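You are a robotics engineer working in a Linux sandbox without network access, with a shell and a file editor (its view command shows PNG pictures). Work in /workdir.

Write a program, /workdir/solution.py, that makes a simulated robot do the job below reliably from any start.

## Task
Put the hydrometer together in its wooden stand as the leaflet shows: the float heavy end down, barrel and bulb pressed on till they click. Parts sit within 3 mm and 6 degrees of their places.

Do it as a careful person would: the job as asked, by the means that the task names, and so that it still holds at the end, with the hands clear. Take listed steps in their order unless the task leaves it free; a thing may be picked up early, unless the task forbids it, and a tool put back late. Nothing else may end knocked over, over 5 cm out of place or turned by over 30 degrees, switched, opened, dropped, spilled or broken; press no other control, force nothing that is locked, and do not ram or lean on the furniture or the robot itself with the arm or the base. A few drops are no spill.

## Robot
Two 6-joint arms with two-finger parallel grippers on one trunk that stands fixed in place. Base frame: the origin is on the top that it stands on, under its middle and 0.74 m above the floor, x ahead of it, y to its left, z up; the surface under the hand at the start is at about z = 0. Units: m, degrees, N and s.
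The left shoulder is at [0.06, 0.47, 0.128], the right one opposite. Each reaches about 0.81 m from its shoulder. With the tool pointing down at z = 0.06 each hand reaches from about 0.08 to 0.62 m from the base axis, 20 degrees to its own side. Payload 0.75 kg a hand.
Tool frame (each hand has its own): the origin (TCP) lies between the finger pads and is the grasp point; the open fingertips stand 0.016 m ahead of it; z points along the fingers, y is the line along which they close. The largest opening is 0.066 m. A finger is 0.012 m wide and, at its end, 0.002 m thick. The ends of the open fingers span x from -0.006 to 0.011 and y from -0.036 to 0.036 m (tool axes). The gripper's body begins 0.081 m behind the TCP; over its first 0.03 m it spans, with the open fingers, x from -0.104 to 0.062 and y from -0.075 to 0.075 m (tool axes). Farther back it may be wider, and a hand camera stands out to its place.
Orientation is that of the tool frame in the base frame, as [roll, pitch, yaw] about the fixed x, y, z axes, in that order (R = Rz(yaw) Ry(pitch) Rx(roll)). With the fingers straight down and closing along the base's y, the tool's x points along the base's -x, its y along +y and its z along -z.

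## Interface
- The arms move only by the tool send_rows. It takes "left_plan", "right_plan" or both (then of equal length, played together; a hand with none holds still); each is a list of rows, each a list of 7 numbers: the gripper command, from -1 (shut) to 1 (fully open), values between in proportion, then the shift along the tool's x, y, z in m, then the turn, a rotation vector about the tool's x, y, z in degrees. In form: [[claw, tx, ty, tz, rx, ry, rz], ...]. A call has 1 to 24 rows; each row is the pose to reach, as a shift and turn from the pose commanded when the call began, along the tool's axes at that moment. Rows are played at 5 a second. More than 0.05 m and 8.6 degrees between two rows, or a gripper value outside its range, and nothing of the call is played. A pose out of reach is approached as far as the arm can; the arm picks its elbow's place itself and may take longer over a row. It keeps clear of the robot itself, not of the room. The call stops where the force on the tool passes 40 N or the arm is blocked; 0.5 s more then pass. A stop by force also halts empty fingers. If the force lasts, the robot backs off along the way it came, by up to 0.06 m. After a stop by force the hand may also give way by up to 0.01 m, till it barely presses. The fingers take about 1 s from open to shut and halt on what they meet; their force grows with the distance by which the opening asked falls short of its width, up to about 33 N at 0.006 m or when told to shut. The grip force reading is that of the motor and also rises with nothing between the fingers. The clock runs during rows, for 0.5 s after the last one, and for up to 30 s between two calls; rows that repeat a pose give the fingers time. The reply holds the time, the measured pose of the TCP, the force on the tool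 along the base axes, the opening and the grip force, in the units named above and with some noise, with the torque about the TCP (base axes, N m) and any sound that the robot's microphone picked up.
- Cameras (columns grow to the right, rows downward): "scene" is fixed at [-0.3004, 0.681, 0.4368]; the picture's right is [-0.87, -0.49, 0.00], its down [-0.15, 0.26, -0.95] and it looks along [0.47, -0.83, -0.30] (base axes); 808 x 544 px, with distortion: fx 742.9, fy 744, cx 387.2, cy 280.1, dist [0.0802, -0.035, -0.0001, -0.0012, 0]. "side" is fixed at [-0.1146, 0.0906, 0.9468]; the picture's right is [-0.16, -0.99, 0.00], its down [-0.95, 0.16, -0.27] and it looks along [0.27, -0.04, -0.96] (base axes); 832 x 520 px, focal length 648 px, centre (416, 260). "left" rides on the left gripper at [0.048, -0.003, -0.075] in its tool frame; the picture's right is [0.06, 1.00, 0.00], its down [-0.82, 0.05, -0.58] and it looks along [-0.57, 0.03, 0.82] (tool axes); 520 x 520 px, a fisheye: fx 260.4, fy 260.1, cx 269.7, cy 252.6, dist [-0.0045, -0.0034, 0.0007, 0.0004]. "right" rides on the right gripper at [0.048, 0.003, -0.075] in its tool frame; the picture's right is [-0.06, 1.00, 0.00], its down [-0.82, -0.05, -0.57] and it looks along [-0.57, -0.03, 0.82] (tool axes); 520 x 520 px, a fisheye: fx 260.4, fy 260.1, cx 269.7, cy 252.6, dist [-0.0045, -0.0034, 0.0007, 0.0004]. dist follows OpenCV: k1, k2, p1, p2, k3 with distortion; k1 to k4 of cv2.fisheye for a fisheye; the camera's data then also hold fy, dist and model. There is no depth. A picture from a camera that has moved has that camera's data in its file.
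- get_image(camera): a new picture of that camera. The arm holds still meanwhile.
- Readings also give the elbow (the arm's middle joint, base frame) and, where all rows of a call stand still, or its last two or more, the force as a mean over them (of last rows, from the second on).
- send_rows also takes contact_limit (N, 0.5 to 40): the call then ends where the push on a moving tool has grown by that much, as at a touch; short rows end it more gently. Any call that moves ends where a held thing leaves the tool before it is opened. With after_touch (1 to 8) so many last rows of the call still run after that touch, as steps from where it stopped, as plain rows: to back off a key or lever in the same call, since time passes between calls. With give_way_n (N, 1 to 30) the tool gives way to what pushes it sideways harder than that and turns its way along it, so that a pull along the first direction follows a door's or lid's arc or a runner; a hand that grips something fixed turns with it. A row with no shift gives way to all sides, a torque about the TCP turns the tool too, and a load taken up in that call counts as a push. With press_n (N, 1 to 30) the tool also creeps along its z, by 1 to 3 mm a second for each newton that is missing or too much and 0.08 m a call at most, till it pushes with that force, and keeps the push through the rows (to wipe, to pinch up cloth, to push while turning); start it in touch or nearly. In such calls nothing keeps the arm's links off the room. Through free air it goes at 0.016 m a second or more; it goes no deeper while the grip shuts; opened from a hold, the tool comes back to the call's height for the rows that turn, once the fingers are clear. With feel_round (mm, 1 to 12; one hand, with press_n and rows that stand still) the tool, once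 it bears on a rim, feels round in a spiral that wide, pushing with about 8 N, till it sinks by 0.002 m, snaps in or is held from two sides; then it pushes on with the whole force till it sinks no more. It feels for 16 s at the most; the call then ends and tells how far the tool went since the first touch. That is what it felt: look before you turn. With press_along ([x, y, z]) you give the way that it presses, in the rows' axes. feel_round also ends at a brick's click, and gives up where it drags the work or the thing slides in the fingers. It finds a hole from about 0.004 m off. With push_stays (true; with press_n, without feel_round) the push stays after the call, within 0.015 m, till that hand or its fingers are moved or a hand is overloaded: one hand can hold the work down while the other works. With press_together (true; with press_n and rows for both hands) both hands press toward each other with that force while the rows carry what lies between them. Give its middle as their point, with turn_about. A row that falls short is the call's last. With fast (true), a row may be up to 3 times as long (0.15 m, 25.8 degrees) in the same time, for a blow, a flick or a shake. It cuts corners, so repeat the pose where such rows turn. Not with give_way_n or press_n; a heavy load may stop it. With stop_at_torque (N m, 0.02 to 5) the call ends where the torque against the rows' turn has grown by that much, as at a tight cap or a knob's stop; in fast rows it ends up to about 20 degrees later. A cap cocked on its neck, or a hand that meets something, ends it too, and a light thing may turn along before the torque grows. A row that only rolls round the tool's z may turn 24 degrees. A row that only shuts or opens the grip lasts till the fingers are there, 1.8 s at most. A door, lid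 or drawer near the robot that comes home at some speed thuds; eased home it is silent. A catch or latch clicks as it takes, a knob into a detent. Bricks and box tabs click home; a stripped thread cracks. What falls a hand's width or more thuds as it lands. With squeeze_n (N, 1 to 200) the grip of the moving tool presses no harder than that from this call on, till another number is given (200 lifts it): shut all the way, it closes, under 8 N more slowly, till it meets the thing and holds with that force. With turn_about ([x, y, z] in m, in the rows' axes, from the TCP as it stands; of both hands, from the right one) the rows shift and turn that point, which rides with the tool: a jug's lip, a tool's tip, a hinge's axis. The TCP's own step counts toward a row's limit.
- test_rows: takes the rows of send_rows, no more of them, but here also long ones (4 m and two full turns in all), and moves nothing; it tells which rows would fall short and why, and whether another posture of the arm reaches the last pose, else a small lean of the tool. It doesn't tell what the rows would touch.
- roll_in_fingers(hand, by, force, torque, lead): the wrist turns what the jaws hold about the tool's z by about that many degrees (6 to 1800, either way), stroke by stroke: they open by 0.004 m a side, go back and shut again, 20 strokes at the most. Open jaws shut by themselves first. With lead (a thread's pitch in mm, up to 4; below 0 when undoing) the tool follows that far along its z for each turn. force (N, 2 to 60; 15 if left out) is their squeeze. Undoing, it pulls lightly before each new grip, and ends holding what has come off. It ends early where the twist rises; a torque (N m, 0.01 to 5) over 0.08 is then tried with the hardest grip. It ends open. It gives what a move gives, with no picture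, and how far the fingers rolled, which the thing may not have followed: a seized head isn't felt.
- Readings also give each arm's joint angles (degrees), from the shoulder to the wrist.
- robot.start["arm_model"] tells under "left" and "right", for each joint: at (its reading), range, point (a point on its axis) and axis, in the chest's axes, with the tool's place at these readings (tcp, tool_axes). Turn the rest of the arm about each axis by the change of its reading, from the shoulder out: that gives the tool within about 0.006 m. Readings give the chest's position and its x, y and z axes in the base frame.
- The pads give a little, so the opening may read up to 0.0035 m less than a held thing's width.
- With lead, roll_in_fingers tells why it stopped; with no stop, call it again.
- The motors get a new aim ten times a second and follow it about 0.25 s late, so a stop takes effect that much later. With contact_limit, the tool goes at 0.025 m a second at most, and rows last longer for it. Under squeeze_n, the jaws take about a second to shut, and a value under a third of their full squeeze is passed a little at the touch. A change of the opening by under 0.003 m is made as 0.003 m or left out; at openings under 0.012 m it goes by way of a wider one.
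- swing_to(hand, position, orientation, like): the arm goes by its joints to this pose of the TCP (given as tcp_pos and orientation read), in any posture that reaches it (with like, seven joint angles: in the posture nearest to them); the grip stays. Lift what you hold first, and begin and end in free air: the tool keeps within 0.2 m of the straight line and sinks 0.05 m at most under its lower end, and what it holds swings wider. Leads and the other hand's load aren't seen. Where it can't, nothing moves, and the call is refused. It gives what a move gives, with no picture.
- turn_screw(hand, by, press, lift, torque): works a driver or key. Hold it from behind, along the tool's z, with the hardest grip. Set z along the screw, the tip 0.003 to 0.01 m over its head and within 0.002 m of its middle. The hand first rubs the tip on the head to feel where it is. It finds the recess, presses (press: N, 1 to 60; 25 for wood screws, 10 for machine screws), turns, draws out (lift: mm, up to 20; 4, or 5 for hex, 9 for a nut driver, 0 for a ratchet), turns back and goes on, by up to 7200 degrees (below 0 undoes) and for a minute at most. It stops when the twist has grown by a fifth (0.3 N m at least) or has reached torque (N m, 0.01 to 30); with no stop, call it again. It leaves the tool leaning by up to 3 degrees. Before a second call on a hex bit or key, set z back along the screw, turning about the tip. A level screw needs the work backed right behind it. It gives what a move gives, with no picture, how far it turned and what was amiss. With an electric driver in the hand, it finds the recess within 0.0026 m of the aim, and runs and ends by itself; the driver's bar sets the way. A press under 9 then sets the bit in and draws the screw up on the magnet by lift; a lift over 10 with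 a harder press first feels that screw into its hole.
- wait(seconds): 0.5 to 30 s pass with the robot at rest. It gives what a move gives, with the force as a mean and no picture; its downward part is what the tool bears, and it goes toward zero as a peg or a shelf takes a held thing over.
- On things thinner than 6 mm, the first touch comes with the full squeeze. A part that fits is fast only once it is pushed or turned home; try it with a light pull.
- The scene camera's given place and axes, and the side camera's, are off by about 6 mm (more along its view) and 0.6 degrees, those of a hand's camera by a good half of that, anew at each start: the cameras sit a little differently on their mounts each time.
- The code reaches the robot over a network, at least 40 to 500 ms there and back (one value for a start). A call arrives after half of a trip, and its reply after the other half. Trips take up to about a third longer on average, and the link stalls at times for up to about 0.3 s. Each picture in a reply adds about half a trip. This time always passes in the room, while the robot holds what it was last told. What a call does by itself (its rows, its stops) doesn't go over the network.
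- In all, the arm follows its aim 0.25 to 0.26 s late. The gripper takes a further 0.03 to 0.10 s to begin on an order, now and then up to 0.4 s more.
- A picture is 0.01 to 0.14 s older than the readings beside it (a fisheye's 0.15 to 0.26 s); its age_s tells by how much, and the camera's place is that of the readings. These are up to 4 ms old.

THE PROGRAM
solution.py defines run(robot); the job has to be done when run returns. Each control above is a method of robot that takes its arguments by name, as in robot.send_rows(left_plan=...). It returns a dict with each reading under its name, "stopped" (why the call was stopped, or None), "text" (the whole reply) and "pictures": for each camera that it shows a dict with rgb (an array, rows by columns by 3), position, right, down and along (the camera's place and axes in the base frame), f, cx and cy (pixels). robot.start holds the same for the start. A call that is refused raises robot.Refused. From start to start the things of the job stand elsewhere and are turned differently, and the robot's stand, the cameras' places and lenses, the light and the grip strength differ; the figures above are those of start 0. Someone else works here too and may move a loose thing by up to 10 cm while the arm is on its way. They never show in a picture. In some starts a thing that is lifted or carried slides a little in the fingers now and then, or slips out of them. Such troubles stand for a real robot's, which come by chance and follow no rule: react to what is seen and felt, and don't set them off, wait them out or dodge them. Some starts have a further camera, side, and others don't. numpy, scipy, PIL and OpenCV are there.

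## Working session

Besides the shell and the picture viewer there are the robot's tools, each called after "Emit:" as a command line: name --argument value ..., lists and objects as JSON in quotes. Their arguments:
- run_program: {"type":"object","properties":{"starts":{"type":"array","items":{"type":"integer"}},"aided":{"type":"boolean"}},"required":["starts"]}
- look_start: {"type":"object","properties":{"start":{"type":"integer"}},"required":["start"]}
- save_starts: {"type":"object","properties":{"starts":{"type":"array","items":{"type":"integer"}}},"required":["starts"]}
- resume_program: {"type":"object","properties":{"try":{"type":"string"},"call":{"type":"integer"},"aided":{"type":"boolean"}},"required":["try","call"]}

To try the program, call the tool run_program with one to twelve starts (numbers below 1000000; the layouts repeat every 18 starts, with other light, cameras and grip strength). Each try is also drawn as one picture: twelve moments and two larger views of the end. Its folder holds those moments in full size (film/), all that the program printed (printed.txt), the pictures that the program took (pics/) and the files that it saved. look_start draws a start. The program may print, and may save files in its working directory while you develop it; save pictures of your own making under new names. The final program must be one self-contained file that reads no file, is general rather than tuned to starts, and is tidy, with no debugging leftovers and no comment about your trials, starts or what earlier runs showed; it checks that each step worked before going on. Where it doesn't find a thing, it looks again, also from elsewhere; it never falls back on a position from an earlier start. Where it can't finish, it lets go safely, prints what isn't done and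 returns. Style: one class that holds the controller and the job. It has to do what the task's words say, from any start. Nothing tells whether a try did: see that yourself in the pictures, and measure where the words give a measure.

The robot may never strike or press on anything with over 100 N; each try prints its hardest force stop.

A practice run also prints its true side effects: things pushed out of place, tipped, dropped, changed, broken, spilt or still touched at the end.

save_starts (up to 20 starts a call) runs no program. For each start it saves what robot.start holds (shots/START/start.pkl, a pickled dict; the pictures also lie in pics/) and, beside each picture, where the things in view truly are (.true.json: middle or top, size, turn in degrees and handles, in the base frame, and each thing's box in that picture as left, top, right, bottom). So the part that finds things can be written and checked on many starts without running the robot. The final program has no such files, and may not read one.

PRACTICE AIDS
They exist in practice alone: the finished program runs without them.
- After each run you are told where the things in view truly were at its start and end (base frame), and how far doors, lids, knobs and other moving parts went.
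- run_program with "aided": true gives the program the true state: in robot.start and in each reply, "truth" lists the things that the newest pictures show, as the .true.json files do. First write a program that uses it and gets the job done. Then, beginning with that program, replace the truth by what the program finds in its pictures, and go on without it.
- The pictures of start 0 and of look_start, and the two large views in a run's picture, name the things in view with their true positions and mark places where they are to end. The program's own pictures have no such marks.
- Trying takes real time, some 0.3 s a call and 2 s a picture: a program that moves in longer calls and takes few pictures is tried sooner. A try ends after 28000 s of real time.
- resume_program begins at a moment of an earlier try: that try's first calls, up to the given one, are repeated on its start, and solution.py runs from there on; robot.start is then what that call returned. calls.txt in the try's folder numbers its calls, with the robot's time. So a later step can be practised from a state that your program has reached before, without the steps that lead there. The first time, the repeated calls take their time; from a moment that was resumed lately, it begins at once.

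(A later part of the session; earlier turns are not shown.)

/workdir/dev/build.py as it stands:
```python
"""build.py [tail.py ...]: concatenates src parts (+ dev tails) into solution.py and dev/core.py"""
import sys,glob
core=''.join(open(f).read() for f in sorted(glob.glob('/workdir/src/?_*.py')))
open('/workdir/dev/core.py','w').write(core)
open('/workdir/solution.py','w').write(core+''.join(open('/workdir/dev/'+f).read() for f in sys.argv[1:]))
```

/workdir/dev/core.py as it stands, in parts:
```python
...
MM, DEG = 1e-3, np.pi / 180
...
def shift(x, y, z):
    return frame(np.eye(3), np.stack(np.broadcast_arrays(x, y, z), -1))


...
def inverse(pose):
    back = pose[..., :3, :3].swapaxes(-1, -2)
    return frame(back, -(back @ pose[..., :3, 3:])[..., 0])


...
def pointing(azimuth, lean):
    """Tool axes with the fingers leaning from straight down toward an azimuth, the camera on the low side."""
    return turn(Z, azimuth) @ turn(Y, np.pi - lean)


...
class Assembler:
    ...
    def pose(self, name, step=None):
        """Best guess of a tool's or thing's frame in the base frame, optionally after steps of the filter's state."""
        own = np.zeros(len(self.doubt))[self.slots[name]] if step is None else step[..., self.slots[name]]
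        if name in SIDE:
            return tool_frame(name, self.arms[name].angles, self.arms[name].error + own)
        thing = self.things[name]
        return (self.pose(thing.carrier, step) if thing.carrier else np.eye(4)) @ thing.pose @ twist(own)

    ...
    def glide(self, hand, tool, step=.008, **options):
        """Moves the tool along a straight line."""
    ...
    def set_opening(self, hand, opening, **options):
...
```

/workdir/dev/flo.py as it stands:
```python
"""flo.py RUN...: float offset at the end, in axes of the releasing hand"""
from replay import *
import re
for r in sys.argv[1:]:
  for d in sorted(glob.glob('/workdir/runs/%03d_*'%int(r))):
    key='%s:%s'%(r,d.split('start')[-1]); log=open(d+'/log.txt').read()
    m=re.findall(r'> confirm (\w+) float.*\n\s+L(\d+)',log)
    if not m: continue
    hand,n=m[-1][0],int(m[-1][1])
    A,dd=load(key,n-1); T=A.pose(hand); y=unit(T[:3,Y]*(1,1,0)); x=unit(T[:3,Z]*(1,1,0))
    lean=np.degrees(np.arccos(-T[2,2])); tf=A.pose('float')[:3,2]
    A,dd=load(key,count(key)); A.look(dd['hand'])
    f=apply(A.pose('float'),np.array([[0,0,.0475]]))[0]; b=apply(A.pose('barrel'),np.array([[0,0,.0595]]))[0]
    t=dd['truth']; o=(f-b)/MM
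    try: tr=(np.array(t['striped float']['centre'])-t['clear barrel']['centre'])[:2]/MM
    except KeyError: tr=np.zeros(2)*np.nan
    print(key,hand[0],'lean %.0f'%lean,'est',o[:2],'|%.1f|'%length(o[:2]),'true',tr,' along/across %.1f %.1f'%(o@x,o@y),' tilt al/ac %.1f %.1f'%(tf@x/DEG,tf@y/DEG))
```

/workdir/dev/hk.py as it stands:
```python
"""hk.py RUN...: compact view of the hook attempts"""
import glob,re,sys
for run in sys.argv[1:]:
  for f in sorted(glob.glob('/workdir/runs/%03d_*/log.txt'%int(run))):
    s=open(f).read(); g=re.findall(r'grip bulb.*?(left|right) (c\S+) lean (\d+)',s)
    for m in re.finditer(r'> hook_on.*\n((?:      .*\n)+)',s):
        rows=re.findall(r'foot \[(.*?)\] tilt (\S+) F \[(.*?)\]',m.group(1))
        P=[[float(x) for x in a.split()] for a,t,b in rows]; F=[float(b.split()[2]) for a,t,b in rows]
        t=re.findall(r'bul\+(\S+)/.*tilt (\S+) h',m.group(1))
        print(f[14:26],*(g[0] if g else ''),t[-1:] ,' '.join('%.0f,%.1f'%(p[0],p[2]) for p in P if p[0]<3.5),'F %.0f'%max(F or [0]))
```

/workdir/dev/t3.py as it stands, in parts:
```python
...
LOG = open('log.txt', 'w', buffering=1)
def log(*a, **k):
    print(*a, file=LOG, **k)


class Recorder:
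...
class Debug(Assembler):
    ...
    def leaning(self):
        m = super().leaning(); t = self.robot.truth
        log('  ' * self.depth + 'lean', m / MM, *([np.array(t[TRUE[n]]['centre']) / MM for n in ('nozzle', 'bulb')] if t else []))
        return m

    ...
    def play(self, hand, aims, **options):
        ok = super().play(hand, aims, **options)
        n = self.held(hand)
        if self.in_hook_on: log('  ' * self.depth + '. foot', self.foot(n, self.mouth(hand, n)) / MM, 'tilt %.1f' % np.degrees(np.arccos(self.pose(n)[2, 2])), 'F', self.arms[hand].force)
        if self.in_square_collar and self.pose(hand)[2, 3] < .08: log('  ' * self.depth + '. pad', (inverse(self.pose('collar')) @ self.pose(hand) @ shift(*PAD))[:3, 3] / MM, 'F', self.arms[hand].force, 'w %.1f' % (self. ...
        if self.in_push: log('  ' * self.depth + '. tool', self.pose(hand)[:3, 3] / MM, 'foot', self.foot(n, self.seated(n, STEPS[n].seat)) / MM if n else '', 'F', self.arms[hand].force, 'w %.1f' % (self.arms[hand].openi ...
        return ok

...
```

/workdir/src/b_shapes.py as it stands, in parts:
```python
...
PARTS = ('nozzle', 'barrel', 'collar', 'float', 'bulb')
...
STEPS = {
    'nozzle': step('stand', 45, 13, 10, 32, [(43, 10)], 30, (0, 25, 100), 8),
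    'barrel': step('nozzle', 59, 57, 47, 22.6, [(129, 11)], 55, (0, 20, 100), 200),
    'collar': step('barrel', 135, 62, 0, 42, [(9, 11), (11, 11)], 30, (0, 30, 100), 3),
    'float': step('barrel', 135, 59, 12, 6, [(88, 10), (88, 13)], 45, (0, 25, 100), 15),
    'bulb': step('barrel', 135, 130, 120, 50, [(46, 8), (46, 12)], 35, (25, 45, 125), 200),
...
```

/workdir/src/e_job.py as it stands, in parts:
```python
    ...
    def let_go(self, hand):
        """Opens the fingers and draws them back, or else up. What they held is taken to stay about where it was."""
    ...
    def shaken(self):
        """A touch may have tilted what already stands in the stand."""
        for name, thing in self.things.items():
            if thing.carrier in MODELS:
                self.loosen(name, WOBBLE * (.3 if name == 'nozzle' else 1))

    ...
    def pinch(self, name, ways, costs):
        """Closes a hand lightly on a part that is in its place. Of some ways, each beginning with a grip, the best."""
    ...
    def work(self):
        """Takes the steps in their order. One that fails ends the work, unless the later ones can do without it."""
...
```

Emit:
run_program --starts '[191,192,193,194,195,196]' --aided true

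```text
start 191: the program ran to its end; ended at 468 s after 293 calls; force stops 0; side effects: none; picture: runs/046_start191/film.png
truly, at the start (base frame, m): rubber nozzle middle [0.098, 0.093, 0.03], turned 42.0 degrees; yellow collar middle [0.262, -0.138, 0.007], turned -44.0 degrees; striped float middle [0.16, -0.135, 0.056], turned -90.0 degrees; clear barrel middle [0.118, 0.313, 0.076], turned -72.0 degrees; red rubber bulb middle [0.032, -0.191, 0.023], turned -67.0 degrees; leaflet middle [0.458, -0.069, 0.133], turned -98.0 degrees; long drying rack middle [0.16, -0.22, 0.02], turned -90.0 degrees; drying rack middle [0.132, 0.27, 0.025], turned -72.0 degrees
truly, at the end (base frame, m): rubber nozzle middle [0.18, 0.02, 0.04], turned 108.0 degrees; yellow collar middle [0.18, 0.02, 0.064], turned -31.0 degrees; striped float middle [0.18, 0.02, 0.117], turned -117.0 degrees; clear barrel middle [0.18, 0.02, 0.125], turned 22.0 degrees; red rubber bulb middle [0.18, 0.02, 0.213], turned -101.0 degrees; drying rack middle [0.132, 0.27, 0.025], turned -72.0 degrees; long drying rack middle [0.16, -0.22, 0.02], turned -90.0 degrees; leaflet middle [0.458, -0.069, 0.133], turned -98.0 degrees
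The hydrometer is assembled.

start 192: the program ran to its end; ended at 448 s after 292 calls; force stops 0; side effects: none; picture: runs/046_start192/film.png
truly, at the start (base frame, m): rubber nozzle middle [0.037, 0.312, 0.03], turned 84.0 degrees; yellow collar middle [0.189, -0.043, 0.015], turned 82.0 degrees; striped float middle [0.137, -0.16, 0.056], turned -121.0 degrees; clear barrel middle [0.278, 0.293, 0.076], turned -86.0 degrees; red rubber bulb middle [0.278, -0.17, 0.023], turned 3.0 degrees; leaflet middle [0.476, 0.082, 0.133], turned -100.0 degrees; drying rack middle [0.282, 0.248, 0.025], turned -86.0 degrees; long drying rack middle [0.094, -0.233, 0.02], turned -121.0 degrees
truly, at the end (base frame, m): rubber nozzle middle [0.181, 0.021, 0.04], turned -175.0 degrees; yellow collar middle [0.181, 0.02, 0.064], turned 31.0 degrees; striped float middle [0.181, 0.02, 0.117], turned -139.0 degrees; clear barrel middle [0.181, 0.021, 0.125], turned -24.0 degrees; red rubber bulb middle [0.181, 0.021, 0.213], turned -8.0 degrees; drying rack middle [0.282, 0.248, 0.025], turned -86.0 degrees; long drying rack middle [0.094, -0.233, 0.02], turned -121.0 degrees; leaflet middle [0.476, 0.082, 0.133], turned -100.0 degrees
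The hydrometer is assembled.

start 193: the program ran to its end; ended at 514 s after 286 calls; force stops 0; side effects: none; picture: runs/046_start193/film.png
truly, at the start (base frame, m): rubber nozzle middle [0.205, 0.164, 0.03], turned -171.0 degrees; yellow collar middle [0.264, -0.206, 0.013], turned -37.0 degrees; striped float middle [0.218, -0.151, 0.056], turned -90.0 degrees; clear barrel middle [0.062, 0.277, 0.076], turned -58.0 degrees; red rubber bulb middle [0.115, -0.174, 0.023], turned -126.0 degrees; leaflet middle [0.444, 0.143, 0.133], turned -107.0 degrees; long drying rack middle [0.218, -0.236, 0.02], turned -90.0 degrees; drying rack middle [0.086, 0.239, 0.025], turned -58.0 degrees
truly, at the end (base frame, m): rubber nozzle middle [0.181, 0.02, 0.04], turned -172.0 degrees; yellow collar middle [0.182, 0.02, 0.064], turned -90.0 degrees; striped float middle [0.18, 0.02, 0.117], turned -79.0 degrees; clear barrel middle [0.181, 0.02, 0.125], turned 32.0 degrees; red rubber bulb middle [0.181, 0.02, 0.213], turned -83.0 degrees; leaflet middle [0.444, 0.143, 0.133], turned -107.0 degrees; long drying rack middle [0.218, -0.236, 0.02], turned -90.0 degrees; drying rack middle [0.086, 0.239, 0.025], turned -58.0 degrees
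The hydrometer is assembled.

start 194: the program ran to its end; ended at 500 s after 293 calls; force stops 0; side effects: none; picture: runs/046_start194/film.png
truly, at the start (base frame, m): rubber nozzle middle [0.092, 0.082, 0.03], turned 123.0 degrees; yellow collar middle [0.142, -0.331, 0.007], turned -76.0 degrees; striped float middle [0.254, -0.173, 0.056], turned -93.0 degrees; clear barrel middle [0.199, 0.314, 0.076], turned -75.0 degrees; red rubber bulb middle [0.103, -0.096, 0.023], turned -168.0 degrees; leaflet middle [0.442, 0.051, 0.133], turned -98.0 degrees; long drying rack middle [0.25, -0.258, 0.02], turned -93.0 degrees; drying rack middle [0.211, 0.271, 0.025], turned -75.0 degrees
truly, at the end (base frame, m): rubber nozzle middle [0.18, 0.02, 0.04], turned -33.0 degrees; yellow collar middle [0.181, 0.02, 0.064], turned -151.0 degrees; striped float middle [0.18, 0.019, 0.117], turned -111.0 degrees; clear barrel middle [0.18, 0.02, 0.125], turned 1.0 degrees; red rubber bulb middle [0.18, 0.02, 0.213], turned -85.0 degrees; long drying rack middle [0.249, -0.26, 0.02], turned -93.0 degrees; drying rack middle [0.21, 0.271, 0.025], turned -75.0 degrees; leaflet middle [0.442, 0.051, 0.133], turned -98.0 degrees
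The hydrometer is assembled.

start 195: the program ran to its end; ended at 476 s after 302 calls; force stops 0; side effects: none; picture: runs/046_start195/film.png
truly, at the start (base frame, m): rubber nozzle middle [0.061, -0.075, 0.03], turned -43.0 degrees; yellow collar middle [0.254, -0.187, 0.007], turned -48.0 degrees; striped float middle [0.16, -0.135, 0.056], turned -90.0 degrees; clear barrel middle [0.184, 0.319, 0.076], turned -121.0 degrees; red rubber bulb middle [0.009, -0.22, 0.023], turned 126.0 degrees; leaflet middle [0.441, -0.073, 0.133], turned -101.0 degrees; long drying rack middle [0.16, -0.22, 0.02], turned -90.0 degrees; drying rack middle [0.161, 0.28, 0.025], turned -121.0 degrees
truly, at the end (base frame, m): rubber nozzle middle [0.181, 0.02, 0.04], turned -117.0 degrees; yellow collar middle [0.18, 0.019, 0.064], turned 152.0 degrees; striped float middle [0.18, 0.019, 0.117], turned -112.0 degrees; clear barrel middle [0.181, 0.02, 0.125], turned -143.0 degrees; red rubber bulb middle [0.181, 0.02, 0.213], turned 15.0 degrees; drying rack middle [0.161, 0.28, 0.025], turned -121.0 degrees; long drying rack middle [0.16, -0.22, 0.02], turned -90.0 degrees; leaflet middle [0.441, -0.073, 0.133], turned -101.0 degrees
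Trouble: the collar is not seen in the fingers
The hydrometer is assembled.

start 196: the program ran to its end; ended at 446 s after 302 calls; force stops 0; side effects: none; picture: runs/046_start196/film.png
truly, at the start (base frame, m): rubber nozzle middle [0.12, 0.237, 0.03], turned 112.0 degrees; yellow collar middle [0.277, -0.358, 0.014], turned -124.0 degrees; striped float middle [0.287, -0.241, 0.056], turned -116.0 degrees; clear barrel middle [0.207, 0.167, 0.076], turned -91.0 degrees; red rubber bulb middle [0.052, -0.189, 0.023], turned 43.0 degrees; long drying rack middle [0.249, -0.317, 0.02], turned -116.0 degrees
truly, at the end (base frame, m): rubber nozzle middle [0.181, -0.08, 0.04], turned 118.0 degrees; yellow collar middle [0.181, -0.079, 0.064], turned -30.0 degrees; striped float middle [0.182, -0.08, 0.117], turned 177.0 degrees; clear barrel middle [0.181, -0.08, 0.125], turned -115.0 degrees; red rubber bulb middle [0.18, -0.08, 0.213], turned -70.0 degrees; long drying rack middle [0.249, -0.317, 0.02], turned -116.0 degrees; drying rack middle [0.205, 0.122, 0.025], turned -91.0 degrees
The hydrometer is assembled.
```

```bash
cd /workdir/runs; for d in 046_start*; do echo == $d; awk '/> square_collar/{p=1} /> pick float/{p=0} p' $d/log.txt | cut -c1-150 | grep -v "^ *L[0-9]" | head -24; done
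```

```text
== 046_start191
> square_collar  c160 t255
  collar miss 5.1 true 6
  > pinch collar c164 t261
    . pad [-0.   3.2  8.5] F [-1.6  4.8  2.1] w 65.9
    . pad [ 1.3 -0.5  6.9] F [-2.2  4.5  2.6] w 65.9
    . pad [ 0.9 -1.2  7.1] F [-0.1  1.3  1.4] w 65.9
    . pad [ 1.2 -1.4  7.2] F [ 0.7 -1.2  1. ] w 65.9
    . pad [ 1.2 -0.7  6.9] F [ 2.  -1.7 -0.2] w 41.6
    . pad [ 1.1 -0.6  6.9] F [ 0.4 -2.   0.4] w 41.6
  . pad [ 1.4 -1.5  6.6] F [ 3.7 -2.6 -2.5] w 41.6
  . pad [ 1.2 -0.8  5.3] F [ 2.6 -4.1 -4.2] w 65.5
  collar miss 1.4 true 1
== 046_start192
> square_collar  c158 t247
  collar miss -15.2 true -15
  > pinch collar c161 t250
    . pad [-4.5  1.4 12. ] F [ 0.  -0.6  2.1] w 66.0
    . pad [-2.5 -0.3  8.6] F [0.6 0.8 3.3] w 66.0
    . pad [ 0.6 -0.4  5.9] F [1.6 0.5 2.2] w 66.0
    . pad [ 0.7 -0.3  5.6] F [1. 3. 1.] w 66.0
    . pad [0.4 0.1 4.5] F [1.9 1.  0.9] w 41.8
    . pad [0.4 0.1 4.5] F [1.4 0.2 1. ] w 41.8
  . pad [-0.2 -0.8  4.4] F [ 3.9  5.9 -2.4] w 41.8
  . pad [-0.1 -0.7  4.4] F [ 2.8  3.8 -1.8] w 65.8
  collar miss -0.1 true 0
== 046_start193
> square_collar  c163 t292
  collar miss -13.1 true -13
  > pinch collar c166 t296
    . pad [-3.6  3.9  5.7] F [-2.4  4.4  1.8] w 65.9
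    . pad [-1.5 -0.3  5.6] F [-2.6  4.9  1.7] w 65.9
    . pad [ 0.5 -0.5  6.9] F [-3.9  4.4  1.4] w 65.9
    . pad [ 1.9 -0.7  7.6] F [-3.1  3.7  1. ] w 41.4
    . pad [ 1.9 -0.7  7.6] F [-2.8  2.9  0.9] w 41.4
  . pad [2.1 0.2 7.1] F [-3.4  5.4  3.2] w 41.4
  . pad [2.1 0.2 7.3] F [-1.1  1.6  1. ] w 65.9
  collar miss 0.8 true 0
== 046_start194
> square_collar  c160 t270
  collar miss -9.5 true -9
  > pinch collar c164 t283
    . pad [ 3.1 -0.7  9. ] F [-1.8 -5.2  2.4] w 66.0
    . pad [0.5 0.3 5.9] F [-2.5 -3.9  1.9] w 66.0
    . pad [0.1 0.4 6. ] F [-1.9 -4.5  0.9] w 66.0
    . pad [-0.   0.5  6.3] F [ 0.9 -2.  -1.1] w 66.0
    . pad [-0.1  0.5  5.9] F [-0.5 -2.8 -0.2] w 40.8
    . pad [-0.2  0.6  5.8] F [-0.4 -2.2 -0.4] w 40.9
  . pad [-1.7  1.3  5.8] F [ 3.6  5.4 -1.3] w 40.8
  . pad [-1.7  1.2  5.9] F [-0.6 -0.2  0.4] w 65.8
  collar miss 1.1 true 0
== 046_start195
> square_collar  c164 t257
  collar miss -19.3 true -19
  > pinch collar c167 t261
    . pad [-2.9  0.9  8.7] F [-2.6  4.4  1.3] w 65.6
    . pad [0.6 0.6 6.7] F [-2.7  5.6  1.2] w 65.6
    . pad [1.9 0.5 7.5] F [-1.8  4.1  1.9] w 41.6
    . pad [2.  0.4 7.4] F [-2.2  4.7  2.1] w 41.6
  . pad [ 1.6 -0.2  6.6] F [-4.1  6.1  2.6] w 41.6
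  . pad [ 1.2 -0.2  6.3] F [-2.5  4.   1.1] w 65.6
  collar miss -1.8 true -2
== 046_start196
> square_collar  c166 t248
  collar miss -3.9 true -4
  > pinch collar c170 t254
    . pad [-3.6  1.9  8.9] F [-2.4 -4.3  0.8] w 65.5
    . pad [-0.1 -0.6  7.8] F [-2.5 -4.4  0.8] w 65.5
    . pad [-0.3 -1.   5.8] F [-2.4 -4.1  1.8] w 65.5
    . pad [ 0.4 -0.7  5.9] F [-1.3 -1.9  0.1] w 65.5
    . pad [ 1.1 -0.1  5.4] F [-0.2 -1.5 -0.7] w 41.7
    . pad [ 1.1 -0.2  5.5] F [-0.7 -0.9 -0.6] w 41.7
  . pad [ 2.2 -1.2  7.2] F [ 3.2  3.8 -3.8] w 41.7
  . pad [ 2.6 -0.4  6.9] F [-1.4 -1.5 -1. ] w 65.7
  collar miss -0.2 true 0
```

```bash
cd /workdir; cd runs; awk '/> pick collar/{p=1} /> square_collar/{p=0} p' 046_start195/log.txt | cut -c1-170; grep -h -o "col[+-][0-9./]* .*err" 046_start*/log.txt | grep -o "col[+-][0-9./]*" | tr '\n' ' '; cd ../dev; python flo.py 046; python hk.py 046; cat sheet.py
```

```text
> pick collar c107 t175
  grip collar () right c2.9 lean 30 az -94 open 62 at [ 248.9 -191.4    0.1]
  L25 c113 r lr+ col+0.80/0
  L26 c115 r lr+ col+0.70/1
  L27 c118 r lr+ col+0.72/1
  L28 c122 r lr+ col+0.91/3 err [-3.6  1.1  1.3] tilt 0.8/0.0 htilt 0.5/0.0
> insert right collar c122 t202
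  > enter right collar c122 t202
    L29 c126 r sta+ sr+ noz+0.93/1 bar+0.89/0 col-0.27/1 err [ 4.1 -4.4 10.3] tilt 0.8/0.0 htilt 0.4/0.0
    TROUBLE the collar is not seen in the fingers c126
> recover  c126 t213
> insert right collar c128 t216
  > enter right collar c128 t216
    L30 c130 r sta+ sr+ noz+0.98/0 bar+0.91/0 col+0.79/6 err [ 0.5 -0.4  2. ] tilt 2.4/2.0 htilt 0.4/0.0
    L31 c132 r sta+ sr+ noz+0.99/0 bar+0.95/0 col+0.80/0 err [ 1.  -0.2  2.1] tilt 0.6/0.0 htilt 0.4/0.0
    L32 c137 r sta+ sr+ noz+0.99/0 bar+0.93/0 col+0.80/0 err [ 1.  -0.1  1.9] tilt 0.6/0.0 htilt 0.4/0.0
    . foot collar [-0.4 -0.2  2.4] F 2.6
    . foot collar [-0.2 -0.8  0.9] F 2.0
    . foot collar [-0.7 -0.5  0.8] F 2.6
    . foot collar [-0.6 -0.8 -1. ] F 2.4
    . foot collar [ 0.2 -0.1 -1.7] F 2.2
    . foot collar [ 0.5  0.1 -3.8] F 2.3
    . foot collar [ 0.2  0.8 -4.1] F 2.0
    . foot collar [ 0.4  0.3 -7.9] F 2.3
  > slide_down right collar c146 t234
  > confirm right collar c163 t257
    L33 c164 r sta+ sr+ bar+0.95/1 col+0.92/0
col+0.94/1 col+0.90/0 col+0.90/0 col+0.92/0 col+0.75/0 col+0.79/0 col+0.79/0 col+0.79/0 col+0.97/0 col+0.88/0 col+0.90/0 col+0.86/0 col+0.97/0 col+0.78/0 col+0.86/0 col+0.84/0 col+0.87/0 col+0.87/1 col+0.77/0 col+0.75/0 col+0.73/0 col+0.95/0 col+0.92/0 col+0.90/0 col+0.82/0 col+0.91/0 col+0.92/0 col+0.82/0 col+0.87/0 col+0.84/0 col+0.98/0 col+0.79/0 col+0.80/0 col+0.80/0 col+0.91/0 col+0.83/0 col+0.82/0 col+0.95/0 col+0.89/0 col+0.88/0 col+0.85/0 col+0.84/0 col+0.86/0 col+0.86/0 col+0.79/1 col+0.78/0 col+0.78/0 col+0.87/0 col+0.85/0 col+0.85/0 col+0.65/0 col+0.91/3 col-0.27/1 col+0.79/6 col+0.80/0 col+0.80/0 col+0.94/0 col+0.87/0 col+0.86/0 col+0.86/0 col+0.86/0 col+0.90/0 col+0.91/0 col+0.85/1 col+0.89/1 col+0.88/0 col+0.90/0 col+0.82/0 col+0.85/0 col+0.84/0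 col+0.79/1 046:191 r lean 24 est [0.3 0.4] |0.5| true [0. 0.]  along/across 0.1 -0.5  tilt al/ac 0.0 0.0
046:192 r lean 25 est [ 0.3 -0.4] |0.5| true [ 0. -1.]  along/across -0.5 0.0  tilt al/ac -0.3 0.3
046:193 r lean 23 est [-0.8 -0.1] |0.8| true [-1.  0.]  along/across 0.5 0.7  tilt al/ac 0.3 -0.4
046:194 r lean 23 est [ 0.3 -0.5] |0.6| true [ 0. -1.]  along/across -0.6 0.2  tilt al/ac 0.9 0.0
046:195 r lean 24 est [-0.6 -0.3] |0.7| true [-1. -1.]  along/across 0.2 0.7  tilt al/ac -0.2 0.0
046:196 r lean 25 est [ 1.2 -0.1] |1.2| true [1. 0.]  along/across -0.3 -1.1  tilt al/ac -0.3 0.8
046_start191 right c5.4 110 [('0.88', '24.3/23.0')] 2,2.4 1,1.1 -1,0.8 -3,-0.8 -3,-0.2 -3,-4.1 -0,-5.6 -0,-7.8 F 4
046_start192 right c2.7 60 [('0.80', '25.3/24.0')] -0,2.5 -1,2.5 -1,-2.9 -3,-2.7 -1,-3.3 -4,-1.3 -1,-7.2 -0,-9.9 F 6
046_start193 right c2.9 55 [('0.84', '25.2/25.0')] 2,2.4 1,1.7 -1,-0.4 -3,-0.7 -3,-1.3 -2,-3.2 -1,-5.6 -0,-6.7 F 3
046_start194 right c3.0 60 [('0.80', '24.9/25.0')] 3,2.4 1,1.4 -1,0.6 -3,-1.2 -3,-2.0 -2,-2.5 -1,-5.1 0,-7.4 F 3
046_start195 right c6.9 55 [('0.71', '24.4/23.0')] 1,0.3 -0,0.3 -2,0.7 -3,-0.9 -1,0.3 -3,-2.8 -1,-6.7 -0,-10.5 F 5
046_start196 right c5.3 110 [('0.88', '24.9/24.0')] 3,-0.5 0,0.2 -2,0.3 -3,-0.7 -2,-2.1 -2,-4.1 -1,-8.3 -0,-8.0 F 4
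"""sheet.py RUN n1 n2 ... [crop]: contact sheet of look pictures"""
import sys,cv2,glob,numpy as np; from plot import grid
d=glob.glob('/workdir/runs/%03d_*'%int(sys.argv[1].split(':')[0])+(sys.argv[1].split(':')[1] if ':' in sys.argv[1] else ''))[0]; ims=[]
full='full' in sys.argv
for n in [a for a in sys.argv[2:] if a.isdigit()]:
    im=cv2.imread('%s/look%02d.jpg'%(d,int(n))); im=cv2.resize(im,(660,660),interpolation=cv2.INTER_AREA) if full else im[150:810,210:870].copy()
    cv2.putText(im,n,(5,25),0,.8,(0,255,255),2); ims.append(im)
cv2.imwrite('/workdir/v/a.png',grid(ims,min(3,len(ims)) if len(ims)!=4 else 2))
```

```bash
cd /workdir/dev; cat > t12.py <<'EOF'


class Tilter(Dropper):
    """Also bends the finished hydrometer over before it is checked."""
    bent = False

    def straighten(self):
        if not self.bent:
            self.bent = True; self.leaning()
            spot = STEPS['bulb'].grips[0]
            azimuths, leans = (values.ravel() * DEG for values in np.meshgrid(range(0, 360, 10), range(-40, 61, 10)))
            grips = pointing(azimuths, leans) @ inverse(spot.pad)
            middle = (self.pose('bulb') @ shift(0, 0, spot.height))[:3, 3]
            hand = self.pinch('bulb', [shift(*middle) @ grips], np.abs(leans - 20 * DEG))
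            self.set_opening(hand, 0, squeeze_n=10)
            self.glide(hand, shift(.011 * np.cos(self.bend), .011 * np.sin(self.bend), 0) @ self.pose(hand))
            log('BENT', self.bend / DEG)
            self.let_go(hand); self.shaken()
        return super().straighten()


def run(robot):
    R = Recorder(robot); A = Tilter(R); t = time.process_time()
    import os; s = int(os.getcwd().split('start')[-1])
    A.victim, A.share, A.bend = PARTS[s % 5], (.15, .45, .7)[s // 5 % 3], s * 75 % 360 * DEG
    print('victim', A.victim, A.share)
    try:
        A.work()
    except Exception:
        traceback.print_exc(); traceback.print_exc(file=LOG)
    log('END calls', R.calls, 'time', R.time, 'looks', A.count, 'cpu %.0f' % (time.process_time() - t), A.done)
EOF
sed -i "s/if self.in_square_collar and self.pose(hand)\[2, 3\] < .08: log/if 0: log/" t3.py; python build.py t3.py t9.py t12.py
```

```text
(no output)
```

Emit:
run_program --starts '[197,198,199,200,201,202,203,204,205,206]' --aided true

```text
start 197: the program ran to its end; ended at 729 s after 285 calls; force stops 0; side effects: none; picture: runs/047_start197/film.png
truly, at the start (base frame, m): rubber nozzle middle [0.225, 0.146, 0.03], turned 129.0 degrees; yellow collar middle [-0.002, -0.168, 0.007], turned 160.0 degrees; striped float middle [0.178, -0.165, 0.056], turned -77.0 degrees; clear barrel middle [0.031, 0.274, 0.076], turned -58.0 degrees; red rubber bulb middle [0.104, 0.002, 0.023], turned 136.0 degrees; leaflet middle [0.455, 0.089, 0.133], turned -70.0 degrees; long drying rack middle [0.197, -0.248, 0.02], turned -77.0 degrees; drying rack middle [0.055, 0.236, 0.025], turned -58.0 degrees
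truly, at the end (base frame, m): rubber nozzle middle [0.18, 0.02, 0.04], turned 129.0 degrees; yellow collar middle [-0.015, -0.15, 0.02], turned 84.0 degrees; striped float middle [0.178, -0.165, 0.056], turned -77.0 degrees; clear barrel middle [0.18, 0.019, 0.125], turned 52.0 degrees; red rubber bulb middle [0.104, 0.002, 0.023], turned 136.0 degrees; long drying rack middle [0.197, -0.248, 0.02], turned -77.0 degrees; leaflet middle [0.455, 0.089, 0.133], turned -70.0 degrees; drying rack middle [0.055, 0.236, 0.025], turned -58.0 degrees
victim collar 0.15
Trouble: dropped for a test
Trouble: the collar is nowhere to be seen
Not done: the collar is not in its place; the collar is not turned as the leaflet shows; the float is not in its place; the bulb is not in its place; the hydrometer is not seen to stand upright

start 198: the program ran to its end; ended at 690 s after 441 calls; force stops 0; side effects: none; picture: runs/047_start198/film.png
truly, at the start (base frame, m): rubber nozzle middle [0.102, 0.014, 0.03], turned 128.0 degrees; yellow collar middle [0.048, -0.17, 0.007], turned 114.0 degrees; striped float middle [0.16, -0.135, 0.056], turned -90.0 degrees; clear barrel middle [0.229, 0.239, 0.076], turned -126.0 degrees; red rubber bulb middle [0.261, -0.094, 0.023], turned 74.0 degrees; leaflet middle [0.456, -0.037, 0.133], turned -103.0 degrees; long drying rack middle [0.16, -0.22, 0.02], turned -90.0 degrees; drying rack middle [0.203, 0.203, 0.025], turned -126.0 degrees
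truly, at the end (base frame, m): rubber nozzle middle [0.18, 0.021, 0.04], turned -170.0 degrees; yellow collar middle [0.179, 0.021, 0.064], turned 92.0 degrees; striped float middle [0.179, 0.022, 0.117], turned -135.0 degrees; clear barrel middle [0.18, 0.021, 0.125], turned -70.0 degrees; red rubber bulb middle [0.18, 0.021, 0.213], turned -68.0 degrees; drying rack middle [0.203, 0.203, 0.025], turned -126.0 degrees; long drying rack middle [0.16, -0.221, 0.02], turned -90.0 degrees
victim float 0.15
Trouble: dropped for a test
Trouble: the right arm was held up
Trouble: the float has moved
Trouble: the float has moved
The hydrometer is assembled.

start 199: the program ran to its end; ended at 594 s after 373 calls; force stops 0; side effects: none; picture: runs/047_start199/film.png
truly, at the start (base frame, m): rubber nozzle middle [0.25, -0.071, 0.03], turned -109.0 degrees; yellow collar middle [0.152, -0.044, 0.013], turned 2.0 degrees; striped float middle [0.16, -0.135, 0.056], turned -90.0 degrees; clear barrel middle [0.186, 0.289, 0.076], turned -88.0 degrees; red rubber bulb middle [0.042, -0.167, 0.023], turned -165.0 degrees; leaflet middle [0.468, -0.068, 0.133], turned -87.0 degrees; drying rack middle [0.187, 0.244, 0.025], turned -88.0 degrees; long drying rack middle [0.16, -0.22, 0.02], turned -90.0 degrees
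truly, at the end (base frame, m): rubber nozzle middle [0.181, 0.019, 0.04], turned -83.0 degrees; yellow collar middle [0.181, 0.019, 0.064], turned -91.0 degrees; striped float middle [0.18, 0.019, 0.117], turned -112.0 degrees; clear barrel middle [0.18, 0.019, 0.125], turned -14.0 degrees; red rubber bulb middle [0.079, -0.145, 0.026], turned -67.0 degrees; drying rack middle [0.187, 0.244, 0.025], turned -88.0 degrees; long drying rack middle [0.16, -0.222, 0.02], turned -90.0 degrees; leaflet middle [0.468, -0.068, 0.133], turned -87.0 degrees
victim bulb 0.15
Trouble: dropped for a test
Trouble: the bulb has moved
Trouble: the bulb has moved
Trouble: the bulb has moved
Trouble: the bulb has moved
Trouble: the bulb has moved
Trouble: the bulb has moved
Trouble: the bulb has moved
Trouble: the bulb has moved
Trouble: the bulb has moved
Not done: the bulb is not in its place; the hydrometer is not seen to stand upright

start 200: the program ran to its end; ended at 284 s after 165 calls; force stops 0; side effects: hy collar is still touched; picture: runs/047_start200/film.png
truly, at the start (base frame, m): rubber nozzle middle [0.217, 0.019, 0.03], turned 17.0 degrees; yellow collar middle [0.115, 0.038, 0.015], turned -49.0 degrees; striped float middle [0.119, 0.158, 0.056], turned 122.0 degrees; clear barrel middle [0.037, -0.259, 0.076], turned 101.0 degrees; red rubber bulb middle [0.273, 0.152, 0.023], turned 13.0 degrees; long drying rack middle [0.075, 0.231, 0.02], turned 122.0 degrees; drying rack middle [0.028, -0.215, 0.025], turned 101.0 degrees
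truly, at the end (base frame, m): rubber nozzle middle [0.121, -0.019, 0.04], turned -7.0 degrees; yellow collar middle [0.119, 0.037, 0.282], turned -48.0 degrees; striped float middle [0.119, 0.158, 0.056], turned 122.0 degrees; clear barrel middle [0.12, -0.019, 0.125], turned 11.0 degrees; red rubber bulb middle [0.273, 0.152, 0.023], turned 13.0 degrees; long drying rack middle [0.075, 0.231, 0.02], turned 122.0 degrees; leaflet middle [-0.178, 0.062, 0.133], turned 92.0 degrees; drying rack middle [0.028, -0.215, 0.025], turned 101.0 degrees
victim nozzle 0.45
Trouble: dropped for a test
Trouble: there is no place to put the collar down
Trouble: there is no place to put the collar down
Trouble: there is no place to put the collar down
Trouble: there is no place to put the collar down
Trouble: there is no place to put the collar down
Trouble: there is no place to put the collar down
Trouble: there is no place to put the collar down
Trouble: there is no place to put the collar down
Trouble: there is no place to put the collar down
Trouble: there is no place to put the collar down
Trouble: there is no place to put the collar down
Trouble: there is no place to put the collar down
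Trouble: there is no place to put the collar down
Not done: the collar is not in its place; the collar is not turned as the leaflet shows; the float is not in its place; the bulb is not in its place; the hydrometer is not seen to stand upright; the left hand is not put away

start 201: the program ran to its end; ended at 601 s after 330 calls; force stops 0; side effects: none; picture: runs/047_start201/film.png
truly, at the start (base frame, m): rubber nozzle middle [0.251, -0.324, 0.03], turned -127.0 degrees; yellow collar middle [0.219, 0.345, 0.013], turned -135.0 degrees; striped float middle [0.169, 0.139, 0.056], turned 70.0 degrees; clear barrel middle [0.189, -0.225, 0.076], turned 121.0 degrees; red rubber bulb middle [0.041, 0.13, 0.023], turned 11.0 degrees; long drying rack middle [0.198, 0.219, 0.02], turned 70.0 degrees; drying rack middle [0.166, -0.186, 0.025], turned 121.0 degrees
truly, at the end (base frame, m): rubber nozzle middle [0.12, -0.021, 0.04], turned -116.0 degrees; yellow collar middle [0.121, -0.021, 0.064], turned -12.0 degrees; striped float middle [0.12, -0.021, 0.117], turned 97.0 degrees; clear barrel middle [0.12, -0.02, 0.125], turned 174.0 degrees; red rubber bulb middle [0.12, -0.02, 0.213], turned 72.0 degrees; long drying rack middle [0.197, 0.218, 0.02], turned 70.0 degrees; drying rack middle [0.165, -0.187, 0.025], turned 121.0 degrees
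victim barrel 0.45
Trouble: dropped for a test
Trouble: the collar is not seen on the barrel
Trouble: the collar is not seen on the barrel
Trouble: the collar is not seen on the barrel
Not done: the collar is not turned as the leaflet shows

start 202: the program ran to its end; ended at 633 s after 326 calls; force stops 0; side effects: none; picture: runs/047_start202/film.png
truly, at the start (base frame, m): rubber nozzle middle [0.152, 0.068, 0.038], turned -90.0 degrees; yellow collar middle [0.093, -0.289, 0.007], turned -43.0 degrees; striped float middle [0.232, -0.132, 0.056], turned -96.0 degrees; clear barrel middle [0.13, 0.236, 0.076], turned -107.0 degrees; red rubber bulb middle [0.045, -0.118, 0.023], turned 155.0 degrees; leaflet middle [0.485, 0.054, 0.133], turned -90.0 degrees; long drying rack middle [0.223, -0.217, 0.02], turned -96.0 degrees; drying rack middle [0.117, 0.193, 0.025], turned -107.0 degrees
truly, at the end (base frame, m): rubber nozzle middle [0.18, 0.02, 0.04], turned -102.0 degrees; yellow collar middle [0.181, 0.02, 0.064], turned -150.0 degrees; striped float middle [0.181, 0.019, 0.117], turned -75.0 degrees; clear barrel middle [0.18, 0.02, 0.125], turned -112.0 degrees; red rubber bulb middle [0.18, 0.02, 0.213], turned -30.0 degrees; long drying rack middle [0.223, -0.217, 0.02], turned -96.0 degrees; drying rack middle [0.117, 0.193, 0.025], turned -107.0 degrees
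victim collar 0.45
Trouble: dropped for a test
The hydrometer is assembled.

start 203: the program ran to its end; ended at 320 s after 172 calls; force stops 0; side effects: none; picture: runs/047_start203/film.png
truly, at the start (base frame, m): rubber nozzle middle [0.098, 0.117, 0.03], turned 85.0 degrees; yellow collar middle [0.068, -0.188, 0.007], turned 35.0 degrees; striped float middle [0.187, -0.188, 0.056], turned -62.0 degrees; clear barrel middle [0.041, 0.287, 0.076], turned -60.0 degrees; red rubber bulb middle [0.318, -0.125, 0.023], turned 136.0 degrees; leaflet middle [0.489, -0.06, 0.133], turned -83.0 degrees; long drying rack middle [0.228, -0.263, 0.02], turned -62.0 degrees; drying rack middle [0.063, 0.248, 0.025], turned -60.0 degrees
truly, at the end (base frame, m): rubber nozzle middle [-0.044, 0.085, 0.013], turned 95.0 degrees; yellow collar middle [0.068, -0.188, 0.007], turned 35.0 degrees; striped float middle [0.187, -0.188, 0.056], turned -62.0 degrees; clear barrel middle [0.041, 0.287, 0.076], turned -60.0 degrees; red rubber bulb middle [0.318, -0.125, 0.023], turned 136.0 degrees; long drying rack middle [0.228, -0.263, 0.02], turned -62.0 degrees; drying rack middle [0.063, 0.248, 0.025], turned -60.0 degrees
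victim float 0.45
Trouble: the nozzle cannot be gripped where it is
Trouble: the nozzle cannot be gripped where it is
Trouble: the nozzle cannot be gripped where it is
Trouble: the nozzle cannot be gripped where it is
Trouble: the nozzle cannot be gripped where it is
Trouble: the nozzle cannot be gripped where it is
Trouble: the nozzle cannot be gripped where it is
Trouble: the nozzle cannot be gripped where it is
Trouble: the nozzle cannot be gripped where it is
Trouble: the nozzle cannot be gripped where it is
Not done: the nozzle is not in its place; the barrel is not in its place; the collar is not in its place; the collar is not turned as the leaflet shows; the float is not in its place; the bulb is not in its place; the hydrometer is not seen to stand upright

start 204: the program ran to its end; ended at 554 s after 264 calls; force stops 0; side effects: none; picture: runs/047_start204/film.png
truly, at the start (base frame, m): rubber nozzle middle [0.221, 0.086, 0.03], turned 79.0 degrees; yellow collar middle [0.035, -0.123, 0.007], turned 165.0 degrees; striped float middle [0.172, -0.224, 0.056], turned -75.0 degrees; clear barrel middle [0.085, 0.261, 0.076], turned -90.0 degrees; red rubber bulb middle [0.062, -0.234, 0.023], turned 111.0 degrees; leaflet middle [0.426, -0.051, 0.133], turned -100.0 degrees; long drying rack middle [0.194, -0.306, 0.02], turned -75.0 degrees; drying rack middle [0.085, 0.216, 0.025], turned -90.0 degrees
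truly, at the end (base frame, m): rubber nozzle middle [0.13, -0.031, 0.04], turned 79.0 degrees; yellow collar middle [-0.024, -0.074, 0.007], turned 168.0 degrees; striped float middle [0.172, -0.224, 0.056], turned -75.0 degrees; clear barrel middle [0.129, -0.031, 0.125], turned -40.0 degrees; red rubber bulb middle [0.062, -0.234, 0.023], turned 111.0 degrees; long drying rack middle [0.194, -0.306, 0.02], turned -75.0 degrees; drying rack middle [0.085, 0.216, 0.025], turned -90.0 degrees; leaflet middle [0.426, -0.051, 0.133], turned -100.0 degrees
victim bulb 0.45
Trouble: the collar cannot be gripped where it is
Trouble: the collar cannot be gripped where it is
Trouble: the collar cannot be gripped where it is
Trouble: the collar cannot be gripped where it is
Trouble: the collar cannot be gripped where it is
Trouble: the collar cannot be gripped where it is
Trouble: the collar cannot be gripped where it is
Trouble: the collar cannot be gripped where it is
Trouble: the collar cannot be gripped where it is
Trouble: the collar cannot be gripped where it is
Not done: the collar is not in its place; the collar is not turned as the leaflet shows; the float is not in its place; the bulb is not in its place; the hydrometer is not seen to stand upright

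start 205: the program ran to its end; ended at 513 s after 335 calls; force stops 0; side effects: none; picture: runs/047_start205/film.png
truly, at the start (base frame, m): rubber nozzle middle [0.217, 0.096, 0.03], turned 165.0 degrees; yellow collar middle [0.173, -0.067, 0.011], turned -23.0 degrees; striped float middle [0.054, 0.103, 0.056], turned 100.0 degrees; clear barrel middle [0.07, -0.275, 0.076], turned 108.0 degrees; red rubber bulb middle [0.222, 0.307, 0.023], turned 58.0 degrees; long drying rack middle [0.038, 0.186, 0.02], turned 100.0 degrees; drying rack middle [0.056, -0.232, 0.025], turned 108.0 degrees
truly, at the end (base frame, m): rubber nozzle middle [0.121, -0.021, 0.04], turned -172.0 degrees; yellow collar middle [0.121, -0.021, 0.064], turned -33.0 degrees; striped float middle [0.121, -0.021, 0.117], turned 103.0 degrees; clear barrel middle [0.121, -0.021, 0.125], turned 108.0 degrees; red rubber bulb middle [0.121, -0.021, 0.213], turned -25.0 degrees; drying rack middle [0.056, -0.233, 0.025], turned 108.0 degrees
victim nozzle 0.7
Trouble: dropped for a test
The hydrometer is assembled.

start 206: the program ran to its end; ended at 460 s after 310 calls; force stops 0; side effects: none; picture: runs/047_start206/film.png
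truly, at the start (base frame, m): rubber nozzle middle [0.203, -0.013, 0.03], turned -77.0 degrees; yellow collar middle [0.284, 0.174, 0.007], turned -35.0 degrees; striped float middle [0.14, 0.135, 0.056], turned 90.0 degrees; clear barrel middle [0.013, -0.252, 0.076], turned 70.0 degrees; red rubber bulb middle [0.028, 0.249, 0.023], turned -54.0 degrees; long drying rack middle [0.14, 0.22, 0.02], turned 90.0 degrees
truly, at the end (base frame, m): rubber nozzle middle [0.12, -0.02, 0.04], turned -78.0 degrees; yellow collar middle [0.12, -0.021, 0.064], turned 31.0 degrees; striped float middle [0.121, -0.02, 0.117], turned 84.0 degrees; clear barrel middle [0.121, -0.02, 0.125], turned 9.0 degrees; red rubber bulb middle [0.121, -0.02, 0.213], turned 13.0 degrees; long drying rack middle [0.14, 0.221, 0.02], turned 90.0 degrees
victim barrel 0.7
Trouble: dropped for a test
The hydrometer is assembled.
```

```bash
cd /workdir/runs; for d in 047_start*; do echo == $d; grep -E "DROP|BENT|lean \[|> find|set_down|END" $d/log.txt | cut -c1-110 | sed 's/^ *//' | tr '\n' ';'; echo; done
```

```text
== 047_start197
> find barrel c19 t44;> find float c23 t56;DROP collar at [  14.9 -148.9   63.1];> find collar c135 t270;END calls 285 time 728.7 looks 71 cpu 54 ['nozzle', 'barrel'];
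== 047_start198
> find barrel c19 t40;> find float c23 t50;DROP float at [ 165.2 -115.    67.9];> find float c214 t330;> set_down right float c238 t378;> find float c266 t439;lean [ 0.7 -0.6  0. ] [180.  19.  40.] [180.  19. 213.];BENT 90.0;lean [0.5 0.5 0. ] [180.  21.  40.] [180.  21. 213.];END calls 441 time 690.3 looks 85 cpu 74 ['nozzle', 'barrel', 'collar', 'float', 'bulb'];
== 047_start199
> find barrel c19 t40;> find float c23 t51;DROP bulb at [  30.1 -103.5   92.9];> find bulb c274 t429;> find bulb c280 t442;> find bulb c310 t490;> find bulb c323 t519;END calls 373 time 593.6 looks 82 cpu 69 ['nozzle', 'barrel', 'collar', 'float'];
== 047_start200
> find barrel c19 t42;> find float c22 t50;DROP nozzle at [185.6  -8.3  69. ];> find nozzle c47 t109;> set_down left collar c142 t248;> set_down left collar c144 t251;> set_down left collar c146 t254;> set_down left collar c148 t258;> set_down left collar c150 t260;> set_down left collar c152 t264;> set_down left collar c154 t267;> set_down left collar c156 t270;> set_down left collar c158 t273;> set_down left collar c160 t276;> set_down left collar c160 t276;> set_down left collar c162 t279;> set_down left collar c164 t282;END calls 165 time 283.5 looks 33 cpu 29 ['nozzle', 'barrel'];
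== 047_start201
> find barrel c19 t44;> find float c22 t53;DROP barrel at [ 177.4 -147.4   73.8];> find barrel c84 t168;lean [0.8 1.1 0. ] [120. -19.  40.] [120. -19. 213.];BENT 315.0;lean [ 0.9 -0.2  0. ] [120. -21.  40.] [120. -20. 213.];END calls 330 time 601.3 looks 64 cpu 40 ['nozzle', 'barrel', 'collar', 'float', 'bulb'];
== 047_start202
> find barrel c19 t46;> find float c23 t59;DROP collar at [ 151.8 -160.7  105.6];> find collar c135 t269;lean [-0.2  1.   0. ] [181.  21.  40.] [180.  21. 213.];BENT 29.999999999999996;lean [-0.2  0.5  0. ] [180.  20.  40.] [180.  20. 213.];END calls 326 time 633.0 looks 64 cpu 44 ['nozzle', 'barrel', 'collar', 'float', 'bulb'];
== 047_start203
> find barrel c19 t43;> find float c23 t55;> find nozzle c34 t86;> find nozzle c37 t93;> find nozzle c39 t97;> find nozzle c41 t100;> find nozzle c45 t109;> find nozzle c47 t110;> find nozzle c49 t114;> find nozzle c51 t117;> find nozzle c53 t120;> find nozzle c55 t123;> find nozzle c59 t132;> find nozzle c61 t134;> find nozzle c63 t136;> find nozzle c65 t139;> find nozzle c67 t143;> find nozzle c69 t146;> find nozzle c73 t155;> find nozzle c75 t156;> find nozzle c77 t159;> find nozzle c79 t162;> find nozzle c81 t166;> find nozzle c83 t168;> find nozzle c87 t177;> find nozzle c89 t179;> find nozzle c91 t182;> find nozzle c93 t185;> find nozzle c95 t188;> find nozzle c97 t191;> find nozzle c101 t200;> find nozzle c103 t201;> find nozzle c105 t204;> find nozzle c107 t207;> find nozzle c109 t210;> find nozzle c111 t213;> find nozzle c115 t222;> find nozzle c117 t224;> find nozzle c119 t228;> find nozzle c121 t231;> find nozzle c123 t234;> find nozzle c125 t237;> find nozzle c129 t246;> find nozzle c131 t248;> find nozzle c133 t251;> find nozzle c135 t254;> find nozzle c137 t258;> find nozzle c139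 t260;> find nozzle c143 t269;> find nozzle c145 t270;> find nozzle c147 t274;> find nozzle c149 t277;> find nozzle c151 t280;> find nozzle c153 t284;> find nozzle c157 t292;> find nozzle c159 t294;> find nozzle c161 t297;> find nozzle c163 t300;> find nozzle c165 t304;> find nozzle c167 t307;END calls 172 time 319.8 looks 67 cpu 109 [];
== 047_start204
> find barrel c19 t48;> find float c23 t60;> find collar c115 t239;> find collar c120 t249;> find collar c122 t253;> find collar c124 t257;> find collar c128 t270;> find collar c131 t273;> find collar c133 t277;> find collar c135 t281;> find collar c137 t285;> find collar c139 t290;> find collar c143 t302;> find collar c146 t305;> find collar c148 t309;> find collar c150 t313;> find collar c152 t317;> find collar c154 t321;> find collar c158 t332;> find collar c161 t336;> find collar c163 t340;> find collar c165 t344;> find collar c167 t348;> find collar c169 t352;> find collar c173 t364;> find collar c176 t367;> find collar c178 t372;> find collar c180 t376;> find collar c182 t380;> find collar c184 t384;> find collar c188 t396;> find collar c191 t399;> find collar c193 t403;> find collar c195 t407;> find collar c197 t411;> find collar c199 t415;> find collar c203 t426;> find collar c206 t430;> find collar c208 t433;> find collar c210 t437;> find collar c212 t441;> find collar c214 t445;> find collar c218 t457;> find collar c221 t460;> find collar c223 t464;> find collar c225 t468;> find collar c227 t472;> find collar c229 t476;> find collar c233 t488;> find collar c236 t491;> find collar c238 t496;> find collar c240 t500;> find collar c242 t504;> find collar c244 t508;> find collar c248 t520;> find collar c251 t523;> find collar c253 t527;> find collar c255 t531;> find collar c257 t535;> find collar c259 t539;END calls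 264 time 554.0 looks 83 cpu 136 ['nozzle', 'barrel'];
== 047_start205
> find barrel c19 t39;> find float c22 t46;DROP nozzle at [157.5  18.4  69.1];> find nozzle c51 t104;lean [1.  0.1 0. ] [120. -20.  40.] [121. -20. 213.];BENT 255.0;lean [ 0.8 -0.8  0. ] [121. -21.  40.] [121. -21. 213.];END calls 335 time 512.6 looks 64 cpu 44 ['nozzle', 'barrel', 'collar', 'float', 'bulb'];
== 047_start206
> find barrel c19 t35;> find float c22 t42;DROP barrel at [  92.1 -102.4   79.2];> find barrel c87 t142;lean [ 1.  -0.1  0. ] [120. -20.  40.] [121. -20. 213.];BENT 330.0;lean [ 1.3 -0.2  0. ] [120. -20.  40.] [121. -20. 213.];END calls 310 time 460.2 looks 62 cpu 39 ['nozzle', 'barrel', 'collar', 'float', 'bulb'];
```

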